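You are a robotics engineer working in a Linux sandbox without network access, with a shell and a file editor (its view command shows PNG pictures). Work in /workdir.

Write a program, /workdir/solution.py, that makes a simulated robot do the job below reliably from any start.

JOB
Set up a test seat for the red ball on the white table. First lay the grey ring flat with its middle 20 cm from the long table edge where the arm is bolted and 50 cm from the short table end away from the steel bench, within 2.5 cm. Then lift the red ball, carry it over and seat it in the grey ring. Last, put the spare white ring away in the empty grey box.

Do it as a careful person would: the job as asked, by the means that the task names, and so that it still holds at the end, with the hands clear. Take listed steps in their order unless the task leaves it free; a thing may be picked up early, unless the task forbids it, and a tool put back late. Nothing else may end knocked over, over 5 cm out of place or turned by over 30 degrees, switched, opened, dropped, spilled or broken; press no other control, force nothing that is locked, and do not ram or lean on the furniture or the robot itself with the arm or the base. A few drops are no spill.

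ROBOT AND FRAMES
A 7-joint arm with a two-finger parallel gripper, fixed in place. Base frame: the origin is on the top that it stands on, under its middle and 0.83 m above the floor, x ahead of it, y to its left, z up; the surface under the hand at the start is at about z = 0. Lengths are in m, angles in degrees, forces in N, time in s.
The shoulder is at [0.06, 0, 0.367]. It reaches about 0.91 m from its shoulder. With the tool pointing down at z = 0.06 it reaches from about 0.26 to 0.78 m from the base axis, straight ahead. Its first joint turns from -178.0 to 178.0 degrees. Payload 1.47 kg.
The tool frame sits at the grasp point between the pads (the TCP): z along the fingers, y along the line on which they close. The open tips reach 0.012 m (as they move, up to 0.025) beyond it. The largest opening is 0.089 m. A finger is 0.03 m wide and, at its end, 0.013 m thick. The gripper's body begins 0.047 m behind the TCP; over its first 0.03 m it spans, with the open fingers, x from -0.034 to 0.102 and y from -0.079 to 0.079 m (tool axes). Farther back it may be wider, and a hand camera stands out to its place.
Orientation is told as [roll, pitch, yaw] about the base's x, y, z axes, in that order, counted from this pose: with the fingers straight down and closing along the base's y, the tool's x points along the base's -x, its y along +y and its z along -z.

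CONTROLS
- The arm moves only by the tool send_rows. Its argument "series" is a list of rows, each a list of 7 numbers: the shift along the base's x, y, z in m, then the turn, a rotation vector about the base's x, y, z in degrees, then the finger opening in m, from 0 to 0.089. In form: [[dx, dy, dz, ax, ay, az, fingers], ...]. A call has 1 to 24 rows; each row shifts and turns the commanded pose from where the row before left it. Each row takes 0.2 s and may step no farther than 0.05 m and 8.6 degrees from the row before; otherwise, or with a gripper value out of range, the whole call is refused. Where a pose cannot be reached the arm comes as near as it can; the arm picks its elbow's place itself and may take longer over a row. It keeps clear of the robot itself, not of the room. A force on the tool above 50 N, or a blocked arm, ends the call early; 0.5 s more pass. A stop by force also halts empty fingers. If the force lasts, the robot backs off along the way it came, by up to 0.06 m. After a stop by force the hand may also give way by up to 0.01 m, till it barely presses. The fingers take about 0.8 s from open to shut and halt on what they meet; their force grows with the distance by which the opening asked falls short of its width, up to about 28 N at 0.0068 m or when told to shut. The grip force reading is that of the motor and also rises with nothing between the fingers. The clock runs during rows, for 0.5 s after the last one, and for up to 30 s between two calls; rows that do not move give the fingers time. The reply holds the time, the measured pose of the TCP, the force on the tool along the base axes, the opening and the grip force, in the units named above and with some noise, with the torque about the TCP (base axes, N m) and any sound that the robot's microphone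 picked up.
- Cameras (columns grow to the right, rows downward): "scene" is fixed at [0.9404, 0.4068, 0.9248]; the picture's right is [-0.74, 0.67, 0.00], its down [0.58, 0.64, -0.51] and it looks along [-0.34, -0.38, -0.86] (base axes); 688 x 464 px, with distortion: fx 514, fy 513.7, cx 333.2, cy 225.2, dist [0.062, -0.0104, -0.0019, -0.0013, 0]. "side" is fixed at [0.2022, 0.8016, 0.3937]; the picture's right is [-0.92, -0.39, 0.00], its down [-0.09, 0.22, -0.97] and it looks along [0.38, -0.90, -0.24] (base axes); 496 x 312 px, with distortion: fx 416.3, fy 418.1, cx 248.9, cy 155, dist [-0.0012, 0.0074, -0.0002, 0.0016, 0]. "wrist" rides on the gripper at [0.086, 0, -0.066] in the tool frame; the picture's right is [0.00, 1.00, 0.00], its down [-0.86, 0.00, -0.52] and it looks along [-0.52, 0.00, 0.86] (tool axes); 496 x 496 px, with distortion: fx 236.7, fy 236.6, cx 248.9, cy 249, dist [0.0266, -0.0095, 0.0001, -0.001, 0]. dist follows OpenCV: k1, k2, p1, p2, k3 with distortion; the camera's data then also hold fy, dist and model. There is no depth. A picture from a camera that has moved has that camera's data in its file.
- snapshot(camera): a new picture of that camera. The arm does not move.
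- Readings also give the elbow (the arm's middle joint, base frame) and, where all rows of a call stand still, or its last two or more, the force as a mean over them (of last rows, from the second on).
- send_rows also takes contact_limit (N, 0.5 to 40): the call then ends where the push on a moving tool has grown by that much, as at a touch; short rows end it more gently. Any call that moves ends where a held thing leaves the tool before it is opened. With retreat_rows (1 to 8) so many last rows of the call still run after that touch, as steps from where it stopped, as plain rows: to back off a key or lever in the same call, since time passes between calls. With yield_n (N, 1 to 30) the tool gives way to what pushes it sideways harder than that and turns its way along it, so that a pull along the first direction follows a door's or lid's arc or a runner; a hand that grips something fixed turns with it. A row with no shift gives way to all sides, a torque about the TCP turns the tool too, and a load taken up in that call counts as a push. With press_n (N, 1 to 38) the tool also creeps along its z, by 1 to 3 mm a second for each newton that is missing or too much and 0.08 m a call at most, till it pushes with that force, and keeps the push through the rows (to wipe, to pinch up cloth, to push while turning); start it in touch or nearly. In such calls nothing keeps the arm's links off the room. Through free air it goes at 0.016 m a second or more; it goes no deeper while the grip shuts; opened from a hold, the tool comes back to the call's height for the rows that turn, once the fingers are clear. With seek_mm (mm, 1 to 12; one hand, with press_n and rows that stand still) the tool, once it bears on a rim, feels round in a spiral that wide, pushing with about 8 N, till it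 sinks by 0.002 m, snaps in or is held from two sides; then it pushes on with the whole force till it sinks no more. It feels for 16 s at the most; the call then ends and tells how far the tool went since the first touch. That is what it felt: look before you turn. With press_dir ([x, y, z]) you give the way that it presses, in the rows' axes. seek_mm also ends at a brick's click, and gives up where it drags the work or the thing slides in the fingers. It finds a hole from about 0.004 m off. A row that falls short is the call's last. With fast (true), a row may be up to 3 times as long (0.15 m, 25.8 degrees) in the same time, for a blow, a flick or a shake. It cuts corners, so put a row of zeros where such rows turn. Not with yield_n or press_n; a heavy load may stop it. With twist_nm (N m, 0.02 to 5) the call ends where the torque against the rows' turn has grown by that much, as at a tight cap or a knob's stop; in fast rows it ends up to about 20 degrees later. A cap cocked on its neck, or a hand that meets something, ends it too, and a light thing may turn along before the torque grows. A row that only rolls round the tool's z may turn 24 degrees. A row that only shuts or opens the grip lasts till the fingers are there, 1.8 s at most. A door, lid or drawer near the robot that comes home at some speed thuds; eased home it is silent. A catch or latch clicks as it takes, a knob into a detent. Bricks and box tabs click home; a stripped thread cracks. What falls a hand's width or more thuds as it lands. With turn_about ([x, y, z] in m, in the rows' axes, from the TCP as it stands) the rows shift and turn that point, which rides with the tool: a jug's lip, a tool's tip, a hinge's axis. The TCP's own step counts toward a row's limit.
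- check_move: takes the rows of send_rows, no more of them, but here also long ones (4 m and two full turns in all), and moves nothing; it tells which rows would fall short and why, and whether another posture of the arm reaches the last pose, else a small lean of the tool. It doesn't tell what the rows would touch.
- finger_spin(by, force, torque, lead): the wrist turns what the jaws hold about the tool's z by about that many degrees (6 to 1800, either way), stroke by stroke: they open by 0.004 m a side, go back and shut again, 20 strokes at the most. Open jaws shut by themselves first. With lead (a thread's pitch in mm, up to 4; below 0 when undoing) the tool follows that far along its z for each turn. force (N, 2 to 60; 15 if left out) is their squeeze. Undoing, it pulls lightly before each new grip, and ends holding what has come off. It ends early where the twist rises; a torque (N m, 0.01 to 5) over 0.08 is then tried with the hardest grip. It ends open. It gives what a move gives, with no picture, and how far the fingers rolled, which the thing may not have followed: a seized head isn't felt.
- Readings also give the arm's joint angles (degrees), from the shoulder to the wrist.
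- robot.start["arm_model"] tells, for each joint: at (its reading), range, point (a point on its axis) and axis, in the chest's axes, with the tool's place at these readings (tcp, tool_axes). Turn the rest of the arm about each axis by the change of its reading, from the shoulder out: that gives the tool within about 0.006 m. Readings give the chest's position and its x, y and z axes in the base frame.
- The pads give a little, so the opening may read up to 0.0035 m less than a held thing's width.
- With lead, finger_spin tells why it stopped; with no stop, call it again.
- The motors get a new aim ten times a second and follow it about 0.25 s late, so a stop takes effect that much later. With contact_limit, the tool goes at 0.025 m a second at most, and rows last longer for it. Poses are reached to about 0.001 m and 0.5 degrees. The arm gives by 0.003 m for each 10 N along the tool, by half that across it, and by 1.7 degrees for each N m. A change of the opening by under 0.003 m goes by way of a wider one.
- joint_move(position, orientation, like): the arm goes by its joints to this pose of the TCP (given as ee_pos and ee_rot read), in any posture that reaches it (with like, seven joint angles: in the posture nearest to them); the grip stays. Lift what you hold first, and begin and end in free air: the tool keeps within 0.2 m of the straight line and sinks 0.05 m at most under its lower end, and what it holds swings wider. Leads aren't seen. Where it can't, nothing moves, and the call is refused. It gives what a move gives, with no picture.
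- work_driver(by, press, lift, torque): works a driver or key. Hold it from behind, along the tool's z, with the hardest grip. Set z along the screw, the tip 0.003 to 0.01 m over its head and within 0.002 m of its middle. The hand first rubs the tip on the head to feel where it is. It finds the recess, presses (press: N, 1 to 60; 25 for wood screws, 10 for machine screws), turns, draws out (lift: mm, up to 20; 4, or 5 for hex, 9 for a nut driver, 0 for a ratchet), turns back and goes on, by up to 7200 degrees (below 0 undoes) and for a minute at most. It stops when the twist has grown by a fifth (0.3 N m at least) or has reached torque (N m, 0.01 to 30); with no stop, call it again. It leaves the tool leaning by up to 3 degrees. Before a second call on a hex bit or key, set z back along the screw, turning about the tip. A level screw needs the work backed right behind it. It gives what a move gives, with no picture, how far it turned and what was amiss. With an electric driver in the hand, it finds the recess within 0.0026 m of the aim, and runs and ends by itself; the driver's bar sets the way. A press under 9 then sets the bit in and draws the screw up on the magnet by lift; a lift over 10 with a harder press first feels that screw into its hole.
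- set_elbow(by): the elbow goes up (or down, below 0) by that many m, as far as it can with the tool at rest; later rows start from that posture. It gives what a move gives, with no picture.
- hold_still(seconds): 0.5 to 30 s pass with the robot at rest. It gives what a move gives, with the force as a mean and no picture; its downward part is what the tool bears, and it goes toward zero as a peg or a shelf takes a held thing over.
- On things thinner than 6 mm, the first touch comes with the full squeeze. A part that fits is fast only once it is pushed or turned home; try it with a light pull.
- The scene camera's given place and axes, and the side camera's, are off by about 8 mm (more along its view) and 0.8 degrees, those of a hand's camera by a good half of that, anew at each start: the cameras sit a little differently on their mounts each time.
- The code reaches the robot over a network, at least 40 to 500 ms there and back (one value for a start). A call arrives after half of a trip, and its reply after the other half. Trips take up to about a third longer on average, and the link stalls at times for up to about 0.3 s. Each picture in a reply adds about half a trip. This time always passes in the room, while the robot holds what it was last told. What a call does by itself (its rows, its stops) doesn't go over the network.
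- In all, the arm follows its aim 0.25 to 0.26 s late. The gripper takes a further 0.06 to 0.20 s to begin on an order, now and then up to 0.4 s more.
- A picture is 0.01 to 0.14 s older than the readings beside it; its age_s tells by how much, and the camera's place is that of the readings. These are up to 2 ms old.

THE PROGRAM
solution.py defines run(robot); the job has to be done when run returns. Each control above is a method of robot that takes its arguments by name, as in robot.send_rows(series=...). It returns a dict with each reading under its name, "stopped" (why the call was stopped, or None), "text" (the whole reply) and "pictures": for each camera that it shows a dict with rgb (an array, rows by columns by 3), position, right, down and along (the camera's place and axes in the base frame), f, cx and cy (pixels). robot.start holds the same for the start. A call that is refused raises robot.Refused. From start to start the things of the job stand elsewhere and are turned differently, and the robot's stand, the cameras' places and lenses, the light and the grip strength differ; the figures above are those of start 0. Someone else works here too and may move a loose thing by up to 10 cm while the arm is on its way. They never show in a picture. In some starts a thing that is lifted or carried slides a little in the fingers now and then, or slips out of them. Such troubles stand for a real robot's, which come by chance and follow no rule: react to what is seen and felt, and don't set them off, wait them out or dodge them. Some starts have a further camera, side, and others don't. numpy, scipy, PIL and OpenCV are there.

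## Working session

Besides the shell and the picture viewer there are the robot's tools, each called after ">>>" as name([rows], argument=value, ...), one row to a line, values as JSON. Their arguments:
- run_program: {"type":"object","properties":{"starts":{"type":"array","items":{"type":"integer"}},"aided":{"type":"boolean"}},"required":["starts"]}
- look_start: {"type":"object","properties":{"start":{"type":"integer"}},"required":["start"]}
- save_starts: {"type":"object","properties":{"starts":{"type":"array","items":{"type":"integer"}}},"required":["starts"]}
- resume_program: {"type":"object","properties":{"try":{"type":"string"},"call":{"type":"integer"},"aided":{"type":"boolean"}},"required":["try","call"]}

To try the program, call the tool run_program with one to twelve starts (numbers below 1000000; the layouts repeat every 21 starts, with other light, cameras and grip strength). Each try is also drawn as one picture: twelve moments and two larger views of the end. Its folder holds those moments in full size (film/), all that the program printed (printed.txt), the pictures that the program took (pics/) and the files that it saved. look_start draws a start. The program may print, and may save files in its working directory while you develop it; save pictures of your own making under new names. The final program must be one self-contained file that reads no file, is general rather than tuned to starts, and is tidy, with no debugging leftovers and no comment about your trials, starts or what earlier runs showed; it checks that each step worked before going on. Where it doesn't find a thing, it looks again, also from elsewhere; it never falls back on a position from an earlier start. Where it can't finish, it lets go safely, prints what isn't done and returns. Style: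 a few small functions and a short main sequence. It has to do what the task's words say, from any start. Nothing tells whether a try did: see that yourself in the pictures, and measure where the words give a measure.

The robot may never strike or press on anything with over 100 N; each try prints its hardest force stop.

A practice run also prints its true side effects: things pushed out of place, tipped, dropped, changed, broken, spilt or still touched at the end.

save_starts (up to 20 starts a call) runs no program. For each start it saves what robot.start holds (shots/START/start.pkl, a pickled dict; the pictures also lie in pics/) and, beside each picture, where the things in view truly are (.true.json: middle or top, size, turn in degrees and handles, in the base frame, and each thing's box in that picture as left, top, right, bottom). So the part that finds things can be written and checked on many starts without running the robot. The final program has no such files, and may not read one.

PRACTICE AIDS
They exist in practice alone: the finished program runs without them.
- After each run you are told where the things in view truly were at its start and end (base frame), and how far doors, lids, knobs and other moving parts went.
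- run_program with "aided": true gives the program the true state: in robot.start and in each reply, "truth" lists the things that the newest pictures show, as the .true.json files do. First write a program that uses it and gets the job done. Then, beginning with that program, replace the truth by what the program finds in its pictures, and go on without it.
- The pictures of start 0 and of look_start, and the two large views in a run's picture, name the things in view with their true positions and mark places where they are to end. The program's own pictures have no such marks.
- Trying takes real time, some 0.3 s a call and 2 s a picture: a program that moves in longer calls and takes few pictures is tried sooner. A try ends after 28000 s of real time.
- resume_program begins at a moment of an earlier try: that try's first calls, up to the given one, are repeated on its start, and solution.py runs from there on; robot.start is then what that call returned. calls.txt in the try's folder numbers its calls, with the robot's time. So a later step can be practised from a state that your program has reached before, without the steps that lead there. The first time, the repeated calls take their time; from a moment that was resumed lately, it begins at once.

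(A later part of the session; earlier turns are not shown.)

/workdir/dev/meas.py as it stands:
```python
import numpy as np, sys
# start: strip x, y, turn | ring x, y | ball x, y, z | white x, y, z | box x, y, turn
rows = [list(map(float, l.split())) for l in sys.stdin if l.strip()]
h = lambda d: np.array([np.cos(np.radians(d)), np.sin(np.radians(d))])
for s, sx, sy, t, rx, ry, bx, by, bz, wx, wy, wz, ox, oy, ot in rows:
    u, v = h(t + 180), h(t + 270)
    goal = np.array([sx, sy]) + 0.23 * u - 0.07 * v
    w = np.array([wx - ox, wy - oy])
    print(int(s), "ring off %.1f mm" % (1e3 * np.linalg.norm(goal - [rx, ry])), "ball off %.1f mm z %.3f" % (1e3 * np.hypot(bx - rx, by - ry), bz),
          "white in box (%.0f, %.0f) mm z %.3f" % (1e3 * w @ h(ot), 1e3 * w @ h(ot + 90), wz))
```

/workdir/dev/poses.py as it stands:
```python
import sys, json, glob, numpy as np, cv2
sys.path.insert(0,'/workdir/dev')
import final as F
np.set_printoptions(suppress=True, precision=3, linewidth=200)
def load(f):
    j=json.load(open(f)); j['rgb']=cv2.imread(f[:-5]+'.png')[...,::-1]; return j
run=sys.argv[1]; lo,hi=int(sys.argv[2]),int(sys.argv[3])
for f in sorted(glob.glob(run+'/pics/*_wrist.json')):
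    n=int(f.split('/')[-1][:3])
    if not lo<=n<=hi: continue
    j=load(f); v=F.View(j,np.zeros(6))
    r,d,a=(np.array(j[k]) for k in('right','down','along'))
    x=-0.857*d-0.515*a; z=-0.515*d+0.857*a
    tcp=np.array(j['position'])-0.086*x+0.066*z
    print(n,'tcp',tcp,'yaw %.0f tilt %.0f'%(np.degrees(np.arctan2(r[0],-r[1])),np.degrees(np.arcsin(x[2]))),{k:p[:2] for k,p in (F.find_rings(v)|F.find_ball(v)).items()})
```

>>> run_program(starts=[97,98,99,100,101,102,103,104,105])

```text
start 97: the program ran to its end; ended at 184 s after 91 calls; force stops 0; side effects: none; picture: runs/028_start97/film.png
truly, at the start (base frame, m): ball seat middle [0.308, -0.357, 0.004], turned 41.0 degrees; front strip of the white table top [0.212, -0.24, 0.0], turned 135.0 degrees; test ball middle [0.192, -0.153, 0.019], turned -19.0 degrees; grey ball seat top [0.308, -0.357, 0.005], turned 41.0 degrees; ball seat middle [0.287, -0.269, 0.004], turned 70.0 degrees; spare box top [0.561, -0.624, 0.004], turned 105.0 degrees; test ball middle [0.071, -0.396, 0.023], turned 135.0 degrees
truly, at the end (base frame, m): ball seat middle [0.328, -0.454, 0.004], turned 38.0 degrees; front strip of the white table top [0.212, -0.24, 0.0], turned 135.0 degrees; test ball middle [0.328, -0.454, 0.024], turned -28.0 degrees; grey ball seat top [0.328, -0.454, 0.005], turned 38.0 degrees; ball seat middle [0.552, -0.634, 0.008], turned 68.0 degrees; spare box top [0.561, -0.623, 0.004], turned 105.0 degrees; test ball middle [0.071, -0.396, 0.023], turned 135.0 degrees; test ball middle [0.028, -0.354, 0.023], turned 135.0 degrees; hose fitting middle [0.163, -0.53, 0.016], turned 158.0 degrees; test ball middle [-0.014, -0.311, 0.023], turned 135.0 degrees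; ball tray middle [0.007, -0.375, 0.005], turned 135.0 degrees; hose fitting middle [0.205, -0.573, 0.016], turned 135.0 degrees; hose fitting middle [0.134, -0.559, 0.016], turned -156.0 degrees; parts box middle [0.141, -0.594, 0.03], turned 134.0 degrees; hose fitting middle [0.177, -0.601, 0.016], turned -179.0 degrees; hose fitting middle [0.106, -0.587, 0.016], turned -110.0 degrees
All three steps are done and checked.

start 98: the program ran to its end; ended at 197 s after 89 calls; force stops 0; side effects: none; picture: runs/028_start98/film.png
truly, at the start (base frame, m): ball seat middle [0.849, -0.02, 0.004], turned 39.0 degrees; front strip of the white table top [0.27, 0.03, 0.0], turned -180.0 degrees; test ball middle [0.416, 0.014, 0.019], turned -6.0 degrees; grey ball seat top [0.849, -0.02, 0.005], turned 39.0 degrees; ball seat middle [0.226, -0.037, 0.004], turned 52.0 degrees; spare box top [0.905, -0.172, 0.004], turned 75.0 degrees
truly, at the end (base frame, m): ball seat middle [0.497, -0.044, 0.004], turned 36.0 degrees; front strip of the white table top [0.27, 0.03, 0.0], turned -180.0 degrees; test ball middle [0.497, -0.044, 0.024], turned -14.0 degrees; grey ball seat top [0.497, -0.044, 0.005], turned 36.0 degrees; ball seat middle [0.893, -0.175, 0.008], turned 35.0 degrees; spare box top [0.905, -0.172, 0.004], turned 75.0 degrees; test ball middle [0.28, -0.18, 0.023], turned -180.0 degrees; hose fitting middle [0.44, -0.21, 0.016], turned -157.0 degrees; test ball middle [0.22, -0.18, 0.023], turned -180.0 degrees; hose fitting middle [0.5, -0.21, 0.016], turned -180.0 degrees; hose fitting middle [0.44, -0.25, 0.016], turned -111.0 degrees; hose fitting middle [0.5, -0.25, 0.016], turned -134.0 degrees; parts box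 middle [0.47, -0.27, 0.03], turned 179.0 degrees; test ball middle [0.16, -0.18, 0.023], turned -180.0 degrees; ball tray middle [0.22, -0.21, 0.005], turned -180.0 degrees; hose fitting middle [0.44, -0.29, 0.016], turned -65.0 degrees
All three steps are done and checked.

start 99: the program ran to its end; ended at 184 s after 89 calls; force stops 0; side effects: none; picture: runs/028_start99/film.png
truly, at the start (base frame, m): ball seat middle [0.483, 0.346, 0.004], turned 108.0 degrees; front strip of the white table top [0.205, 0.177, 0.0], turned -135.0 degrees; test ball middle [0.295, 0.204, 0.019], turned 25.0 degrees; grey ball seat top [0.483, 0.346, 0.005], turned 108.0 degrees; ball seat middle [0.18, 0.28, 0.004], turned -169.0 degrees; spare box top [0.721, 0.482, 0.004], turned -61.0 degrees; test ball middle [0.361, 0.035, 0.023], turned -135.0 degrees; test ball middle [0.318, -0.007, 0.023], turned -135.0 degrees; hose fitting middle [0.495, 0.127, 0.016], turned -112.0 degrees; hose fitting middle [0.523, 0.099, 0.016], turned -66.0 degrees; ball tray middle [0.339, -0.028, 0.005], turned -135.0 degrees; test ball middle [0.276, -0.049, 0.023], turned -135.0 degrees; hose fitting middle [0.537, 0.17, 0.016], turned -135.0 degrees; parts box middle [0.559, 0.106, 0.03], turned -136.0 degrees; hose fitting middle [0.552, 0.071, 0.016], turned -20.0 degrees; hose fitting middle [0.566, 0.142, 0.016], turned -89.0 degrees
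truly, at the end (base frame, m): ball seat middle [0.415, 0.29, 0.004], turned 110.0 degrees; front strip of the white table top [0.205, 0.177, 0.0], turned -135.0 degrees; test ball middle [0.415, 0.29, 0.024], turned 22.0 degrees; grey ball seat top [0.415, 0.29, 0.005], turned 110.0 degrees; ball seat middle [0.675, 0.456, 0.008], turned 171.0 degrees; spare box top [0.721, 0.482, 0.004], turned -61.0 degrees; test ball middle [0.361, 0.035, 0.023], turned -135.0 degrees; hose fitting middle [0.495, 0.127, 0.016], turned -112.0 degrees; test ball middle [0.318, -0.007, 0.023], turned -135.0 degrees; hose fitting middle [0.537, 0.17, 0.016], turned -135.0 degrees; hose fitting middle [0.523, 0.099, 0.016], turned -66.0 degrees; hose fitting middle [0.566, 0.142, 0.016], turned -89.0 degrees; parts box middle [0.559, 0.106, 0.03], turned -136.0 degrees; test ball middle [0.276, -0.049, 0.023], turned -135.0 degrees; ball tray middle [0.339, -0.028, 0.005], turned -135.0 degrees; hose fitting middle [0.552, 0.071, 0.016], turned -20.0 degrees
All three steps are done and checked.

start 100: the program ran to its end; ended at 180 s after 88 calls; force stops 0; side effects: none; picture: runs/028_start100/film.png
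truly, at the start (base frame, m): ball seat middle [0.399, 0.386, 0.004], turned -24.0 degrees; front strip of the white table top [0.24, 0.212, 0.0], turned -135.0 degrees; test ball middle [0.187, 0.281, 0.019], turned 21.0 degrees; grey ball seat top [0.399, 0.386, 0.005], turned -24.0 degrees; ball seat middle [0.33, 0.435, 0.004], turned -27.0 degrees; spare box top [0.588, 0.47, 0.004], turned 21.0 degrees
truly, at the end (base frame, m): ball seat middle [0.448, 0.327, 0.004], turned -34.0 degrees; front strip of the white table top [0.24, 0.212, 0.0], turned -135.0 degrees; test ball middle [0.448, 0.327, 0.024], turned -5.0 degrees; grey ball seat top [0.448, 0.327, 0.005], turned -34.0 degrees; ball seat middle [0.587, 0.468, 0.008], turned -42.0 degrees; spare box top [0.588, 0.47, 0.004], turned 21.0 degrees; test ball middle [0.396, 0.071, 0.023], turned -135.0 degrees; test ball middle [0.354, 0.028, 0.023], turned -135.0 degrees; hose fitting middle [0.53, 0.163, 0.016], turned -112.0 degrees; test ball middle [0.311, -0.014, 0.023], turned -135.0 degrees; ball tray middle [0.375, 0.007, 0.005], turned -135.0 degrees; hose fitting middle [0.573, 0.205, 0.016], turned -135.0 degrees; hose fitting middle [0.559, 0.134, 0.016], turned -66.0 degrees; parts box middle [0.594, 0.142, 0.03], turned -136.0 degrees; hose fitting middle [0.601, 0.177, 0.016], turned -89.0 degrees; hose fitting middle [0.587, 0.106, 0.016], turned -20.0 degrees
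All three steps are done and checked.

start 101: the program ran to its end; ended at 255 s after 127 calls; force stops 0; side effects: none; picture: runs/028_start101/film.png
truly, at the start (base frame, m): ball seat middle [0.655, -0.122, 0.004], turned 90.0 degrees; front strip of the white table top [0.32, -0.02, 0.0], turned 180.0 degrees; test ball middle [0.3, -0.139, 0.019], turned 90.0 degrees; grey ball seat top [0.655, -0.122, 0.005], turned 90.0 degrees; ball seat middle [0.277, 0.01, 0.004], turned -123.0 degrees; spare box top [0.895, -0.099, 0.004], turned 3.0 degrees
truly, at the end (base frame, m): ball seat middle [0.55, -0.088, 0.004], turned 65.0 degrees; front strip of the white table top [0.32, -0.02, 0.0], turned 180.0 degrees; test ball middle [0.55, -0.088, 0.024], turned -179.0 degrees; grey ball seat top [0.55, -0.088, 0.005], turned 65.0 degrees; ball seat middle [0.895, -0.083, 0.008], turned -140.0 degrees; spare box top [0.895, -0.099, 0.004], turned 3.0 degrees; test ball middle [0.33, -0.23, 0.023], turned 180.0 degrees; test ball middle [0.27, -0.23, 0.023], turned 180.0 degrees; hose fitting middle [0.49, -0.26, 0.016], turned -157.0 degrees; test ball middle [0.21, -0.23, 0.023], turned 180.0 degrees; ball tray middle [0.27, -0.26, 0.005], turned 180.0 degrees; hose fitting middle [0.55, -0.26, 0.016], turned 180.0 degrees; hose fitting middle [0.49, -0.3, 0.016], turned -111.0 degrees; parts box middle [0.52, -0.32, 0.03], turned 179.0 degrees; hose fitting middle [0.55, -0.3, 0.016], turned -134.0 degrees; hose fitting middle [0.49, -0.34, 0.016], turned -65.0 degrees
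Looking again, because the grey ring slipped out of the fingers.
Looking again, because the grey ring slipped out of the fingers.
All three steps are done and checked.

start 102: the program ran to its end; ended at 220 s after 90 calls; force stops 0; side effects: none; picture: runs/028_start102/film.png
truly, at the start (base frame, m): ball seat middle [0.732, -0.151, 0.004], turned 23.0 degrees; front strip of the white table top [0.32, -0.02, 0.0], turned -180.0 degrees; test ball middle [0.207, -0.07, 0.019], turned -24.0 degrees; grey ball seat top [0.732, -0.151, 0.005], turned 23.0 degrees; ball seat middle [0.534, 0.073, 0.004], turned 68.0 degrees; spare box top [0.92, -0.089, 0.004], turned -131.0 degrees; test ball middle [0.33, -0.23, 0.023], turned -180.0 degrees; hose fitting middle [0.49, -0.26, 0.016], turned -157.0 degrees; test ball middle [0.27, -0.23, 0.023], turned -180.0 degrees; hose fitting middle [0.49, -0.3, 0.016], turned -111.0 degrees; hose fitting middle [0.55, -0.26, 0.016], turned -180.0 degrees; parts box middle [0.52, -0.32, 0.03], turned 179.0 degrees; hose fitting middle [0.55, -0.3, 0.016], turned -134.0 degrees; ball tray middle [0.27, -0.26, 0.005], turned -180.0 degrees; test ball middle [0.21, -0.23, 0.023], turned -180.0 degrees; hose fitting middle [0.49, -0.34, 0.016], turned -65.0 degrees
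truly, at the end (base frame, m): ball seat middle [0.547, -0.086, 0.004], turned -52.0 degrees; front strip of the white table top [0.32, -0.02, 0.0], turned -180.0 degrees; test ball middle [0.547, -0.086, 0.024], turned -8.0 degrees; grey ball seat top [0.547, -0.086, 0.005], turned -52.0 degrees; ball seat middle [0.906, -0.069, 0.008], turned 55.0 degrees; spare box top [0.92, -0.089, 0.004], turned -131.0 degrees; test ball middle [0.33, -0.23, 0.023], turned -180.0 degrees; test ball middle [0.27, -0.23, 0.023], turned -180.0 degrees; hose fitting middle [0.49, -0.26, 0.016], turned -157.0 degrees; test ball middle [0.21, -0.23, 0.023], turned -180.0 degrees; ball tray middle [0.27, -0.26, 0.005], turned -180.0 degrees; hose fitting middle [0.55, -0.26, 0.016], turned -180.0 degrees; hose fitting middle [0.49, -0.3, 0.016], turned -111.0 degrees; parts box middle [0.52, -0.32, 0.03], turned 179.0 degrees; hose fitting middle [0.55, -0.3, 0.016], turned -134.0 degrees; hose fitting middle [0.49, -0.34, 0.016], turned -65.0 degrees
All three steps are done and checked.

start 103: the program ran to its end; ended at 201 s after 104 calls; force stops 0; side effects: none; picture: runs/028_start103/film.png
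truly, at the start (base frame, m): ball seat middle [0.437, -0.39, 0.004], turned 74.0 degrees; front strip of the white table top [0.212, -0.17, 0.0], turned 135.0 degrees; test ball middle [0.208, -0.12, 0.019], turned -147.0 degrees; grey ball seat top [0.437, -0.39, 0.005], turned 74.0 degrees; ball seat middle [0.389, -0.443, 0.004], turned 86.0 degrees; spare box top [0.613, -0.651, 0.004], turned -17.0 degrees; hose fitting middle [0.163, -0.46, 0.016], turned 158.0 degrees; hose fitting middle [0.205, -0.502, 0.016], turned 135.0 degrees; test ball middle [0.071, -0.325, 0.023], turned 135.0 degrees
truly, at the end (base frame, m): ball seat middle [0.325, -0.376, 0.004], turned 63.0 degrees; front strip of the white table top [0.212, -0.17, 0.0], turned 135.0 degrees; test ball middle [0.325, -0.376, 0.024], turned -160.0 degrees; grey ball seat top [0.325, -0.376, 0.005], turned 63.0 degrees; ball seat middle [0.635, -0.643, 0.008], turned 88.0 degrees; spare box top [0.613, -0.651, 0.004], turned -17.0 degrees; test ball middle [0.071, -0.325, 0.023], turned 135.0 degrees; hose fitting middle [0.163, -0.46, 0.016], turned 158.0 degrees; test ball middle [0.028, -0.283, 0.023], turned 135.0 degrees; hose fitting middle [0.205, -0.502, 0.016], turned 135.0 degrees; hose fitting middle [0.134, -0.488, 0.016], turned -156.0 degrees; hose fitting middle [0.177, -0.53, 0.016], turned -179.0 degrees; parts box middle [0.141, -0.523, 0.03], turned 134.0 degrees; test ball middle [-0.014, -0.24, 0.023], turned 135.0 degrees; ball tray middle [0.007, -0.304, 0.005], turned 135.0 degrees; hose fitting middle [0.106, -0.516, 0.016], turned -110.0 degrees
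Looking again, because the fingers did not close on the grey ring.
All three steps are done and checked.

start 104: the program ran to its end; ended at 179 s after 96 calls; force stops 0; side effects: none; picture: runs/028_start104/film.png
truly, at the start (base frame, m): ball seat middle [0.501, 0.139, 0.004], turned 144.0 degrees; front strip of the white table top [0.32, 0.03, 0.0], turned 180.0 degrees; test ball middle [0.263, 0.047, 0.019], turned -103.0 degrees; grey ball seat top [0.501, 0.139, 0.005], turned 144.0 degrees; ball seat middle [0.621, -0.068, 0.004], turned -162.0 degrees; spare box top [0.871, -0.084, 0.004], turned 174.0 degrees; hose fitting middle [0.49, -0.21, 0.016], turned -157.0 degrees; test ball middle [0.33, -0.18, 0.023], turned 180.0 degrees; hose fitting middle [0.49, -0.25, 0.016], turned -111.0 degrees; hose fitting middle [0.55, -0.21, 0.016], turned 180.0 degrees; parts box middle [0.52, -0.27, 0.03], turned 179.0 degrees; hose fitting middle [0.55, -0.25, 0.016], turned -134.0 degrees; test ball middle [0.27, -0.18, 0.023], turned 180.0 degrees; hose fitting middle [0.49, -0.29, 0.016], turned -65.0 degrees; hose fitting middle [0.55, -0.29, 0.016], turned -88.0 degrees; hose fitting middle [0.49, -0.33, 0.016], turned -19.0 degrees
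truly, at the end (base frame, m): ball seat middle [0.546, -0.037, 0.004], turned 124.0 degrees; front strip of the white table top [0.32, 0.03, 0.0], turned 180.0 degrees; test ball middle [0.546, -0.037, 0.024], turned -121.0 degrees; grey ball seat top [0.546, -0.037, 0.005], turned 124.0 degrees; ball seat middle [0.879, -0.085, 0.008], turned -131.0 degrees; spare box top [0.872, -0.084, 0.004], turned 174.0 degrees; test ball middle [0.33, -0.18, 0.023], turned 180.0 degrees; test ball middle [0.27, -0.18, 0.023], turned 180.0 degrees; hose fitting middle [0.49, -0.21, 0.016], turned -157.0 degrees; test ball middle [0.21, -0.18, 0.023], turned 180.0 degrees; ball tray middle [0.27, -0.21, 0.005], turned 180.0 degrees; hose fitting middle [0.55, -0.21, 0.016], turned 180.0 degrees; hose fitting middle [0.49, -0.25, 0.016], turned -111.0 degrees; parts box middle [0.52, -0.27, 0.03], turned 179.0 degrees; hose fitting middle [0.55, -0.25, 0.016], turned -134.0 degrees; hose fitting middle [0.49, -0.29, 0.016], turned -65.0 degrees
All three steps are done and checked.

start 105: the program ran to its end; ended at 204 s after 87 calls; force stops 0; side effects: none; picture: runs/028_start105/film.png
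truly, at the start (base frame, m): ball seat middle [0.721, 0.076, 0.004], turned 2.0 degrees; front strip of the white table top [0.37, 0.03, 0.0], turned 180.0 degrees; test ball middle [0.42, 0.1, 0.019], turned -18.0 degrees; grey ball seat top [0.721, 0.076, 0.005], turned 2.0 degrees; ball seat middle [0.276, 0.008, 0.004], turned -142.0 degrees; spare box top [0.902, 0.021, 0.004], turned -165.0 degrees; test ball middle [0.26, -0.18, 0.023], turned 180.0 degrees; test ball middle [0.32, -0.18, 0.023], turned 180.0 degrees; ball tray middle [0.32, -0.21, 0.005], turned 180.0 degrees; test ball middle [0.38, -0.18, 0.023], turned 180.0 degrees; puck middle [0.14, -0.24, 0.014], turned -32.0 degrees; puck middle [0.14, -0.3, 0.014], turned 116.0 degrees; puck middle [0.14, -0.18, 0.014], turned 180.0 degrees; cross screwdriver middle [0.35, -0.41, 0.015], turned -174.0 degrees; puck middle [0.08, -0.24, 0.014], turned 5.0 degrees; puck middle [0.08, -0.18, 0.014], turned -143.0 degrees
truly, at the end (base frame, m): ball seat middle [0.598, -0.04, 0.004], turned -9.0 degrees; front strip of the white table top [0.37, 0.03, 0.0], turned 180.0 degrees; test ball middle [0.598, -0.04, 0.024], turned -37.0 degrees; grey ball seat top [0.598, -0.04, 0.005], turned -9.0 degrees; ball seat middle [0.909, 0.029, 0.008], turned -132.0 degrees; spare box top [0.902, 0.021, 0.004], turned -165.0 degrees; test ball middle [0.38, -0.18, 0.023], turned 180.0 degrees; test ball middle [0.32, -0.18, 0.023], turned 180.0 degrees; test ball middle [0.26, -0.18, 0.023], turned 180.0 degrees; ball tray middle [0.32, -0.21, 0.005], turned 180.0 degrees; hose fitting middle [0.54, -0.21, 0.016], turned -157.0 degrees; hose fitting middle [0.54, -0.25, 0.016], turned -111.0 degrees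; hose fitting middle [0.6, -0.21, 0.016], turned 180.0 degrees; puck middle [0.14, -0.18, 0.014], turned 180.0 degrees; parts box middle [0.57, -0.27, 0.03], turned 179.0 degrees
All three steps are done and checked.
```

```bash
cd /workdir && python3 dev/meas.py <<'EOF'
97 .212 -.24 135 .328 -.454 .328 -.454 .024 .552 -.634 .008 .561 -.623 105
98 .27 .03 180 .497 -.044 .497 -.044 .024 .893 -.175 .008 .905 -.172 75
99 .205 .177 -135 .415 .29 .415 .29 .024 .675 .456 .008 .721 .482 -61
100 .24 .212 -135 .448 .327 .448 .327 .024 .587 .468 .008 .588 .47 21
101 .32 -.02 180 .55 -.088 .55 -.088 .024 .895 -.083 .008 .895 -.099 3
102 .32 -.02 180 .547 -.086 .547 -.086 .024 .906 -.069 .008 .92 -.089 -131
103 .212 -.17 135 .325 -.376 .325 -.376 .024 .635 -.643 .008 .613 -.651 -17
104 .32 .03 180 .546 -.037 .546 -.037 .024 .879 -.085 .008 .872 -.084 174
105 .37 .03 180 .598 -.04 .598 -.04 .024 .909 .029 .008 .902 .021 -165
EOF
echo 103; python3 dev/poses.py runs/028_start103 15 55; grep -H "Looking" runs/022_*/printed.txt runs/028_*/printed.txt | cut -c1-130; md5sum solution.py
```

```text
97 ring off 3.4 mm ball off 0.0 mm z 0.024 white in box (-8, 12) mm z 0.008
98 ring off 5.0 mm ball off 0.0 mm z 0.024 white in box (-6, 11) mm z 0.008
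99 ring off 2.1 mm ball off 0.0 mm z 0.024 white in box (0, -53) mm z 0.008
100 ring off 4.5 mm ball off 0.0 mm z 0.024 white in box (-2, -2) mm z 0.008
101 ring off 2.0 mm ball off 0.0 mm z 0.024 white in box (1, 16) mm z 0.008
102 ring off 5.0 mm ball off 0.0 mm z 0.024 white in box (-6, -24) mm z 0.008
103 ring off 6.1 mm ball off 0.0 mm z 0.024 white in box (19, 14) mm z 0.008
104 ring off 5.0 mm ball off 0.0 mm z 0.024 white in box (-7, 0) mm z 0.008
105 ring off 2.0 mm ball off 0.0 mm z 0.024 white in box (-9, -6) mm z 0.008
103
17 tcp [ 0.293 -0.381  0.22 ] yaw -115 tilt 10 {'white ring': array([ 0.39 , -0.441]), 'grey ring': array([ 0.437, -0.39 ])}
21 tcp [ 0.541 -0.537  0.319] yaw -45 tilt 31 {'white ring': array([ 0.391, -0.445]), 'grey ring': array([ 0.438, -0.393])}
24 tcp [ 0.28  -0.276  0.328] yaw -45 tilt 20 {'white ring': array([ 0.389, -0.44 ]), 'grey ring': array([ 0.436, -0.388]), 'red ball': array([ 0.208, -0.122])}
29 tcp [ 0.439 -0.392  0.116] yaw -106 tilt -0 {'white ring': array([ 0.392, -0.442]), 'grey ring': array([ 0.439, -0.392])}
31 tcp [ 0.438 -0.392  0.07 ] yaw -106 tilt -0 {'white ring': array([ 0.392, -0.443]), 'grey ring': array([ 0.438, -0.393])}
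40 tcp [ 0.541 -0.535  0.319] yaw -45 tilt 31 {'white ring': array([ 0.391, -0.445]), 'grey ring': array([ 0.487, -0.353])}
43 tcp [ 0.28  -0.278  0.328] yaw -45 tilt 20 {'white ring': array([ 0.389, -0.439]), 'grey ring': array([ 0.484, -0.347]), 'red ball': array([ 0.208, -0.122])}
48 tcp [ 0.488 -0.351  0.115] yaw -39 tilt -0 {'white ring': array([ 0.394, -0.441]), 'grey ring': array([ 0.488, -0.351])}
50 tcp [ 0.488 -0.35   0.07 ] yaw -39 tilt 0 {'grey ring': array([ 0.49 , -0.352]), 'white ring': array([ 0.396, -0.441])}
runs/022_start86/printed.txt:Looking again, because the grey ring slipped out of the fingers.
runs/022_start87/printed.txt:Looking again, because the fingers did not close on the white ring.
runs/022_start88/printed.txt:Looking again, because the fingers did not close on the white ring.
runs/022_start88/printed.txt:Looking again, because there is no clear way for the hand with the white ring.
runs/022_start88/printed.txt:Looking again, because the white ring slipped out of the fingers.
runs/022_start88/printed.txt:Looking again, because the white ring slipped out of the fingers.
runs/022_start89/printed.txt:Looking again, because the white ring slipped out of the fingers.
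runs/022_start92/printed.txt:Looking again, because the white ring slipped out of the fingers.
runs/022_start95/printed.txt:Looking again, because stopped in row 4: the force on the tool changed by as much as was asked; the c
runs/028_start101/printed.txt:Looking again, because the grey ring slipped out of the fingers.
runs/028_start101/printed.txt:Looking again, because the grey ring slipped out of the fingers.
runs/028_start103/printed.txt:Looking again, because the fingers did not close on the grey ring.
dcdce833b14b8cabb38e920051c0f188  solution.py
```

View /workdir/runs/028_start101/film.png

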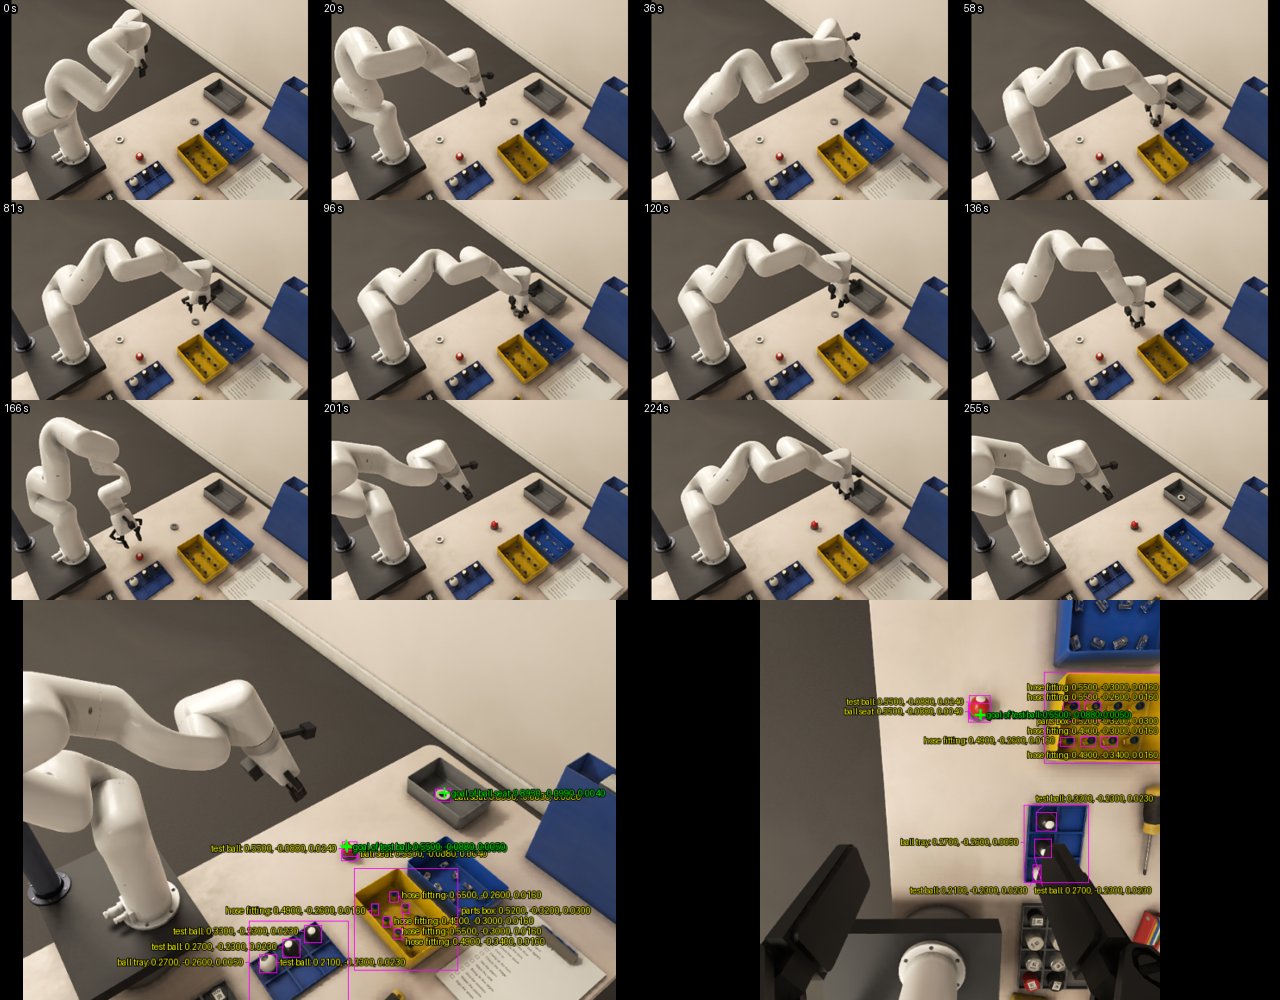

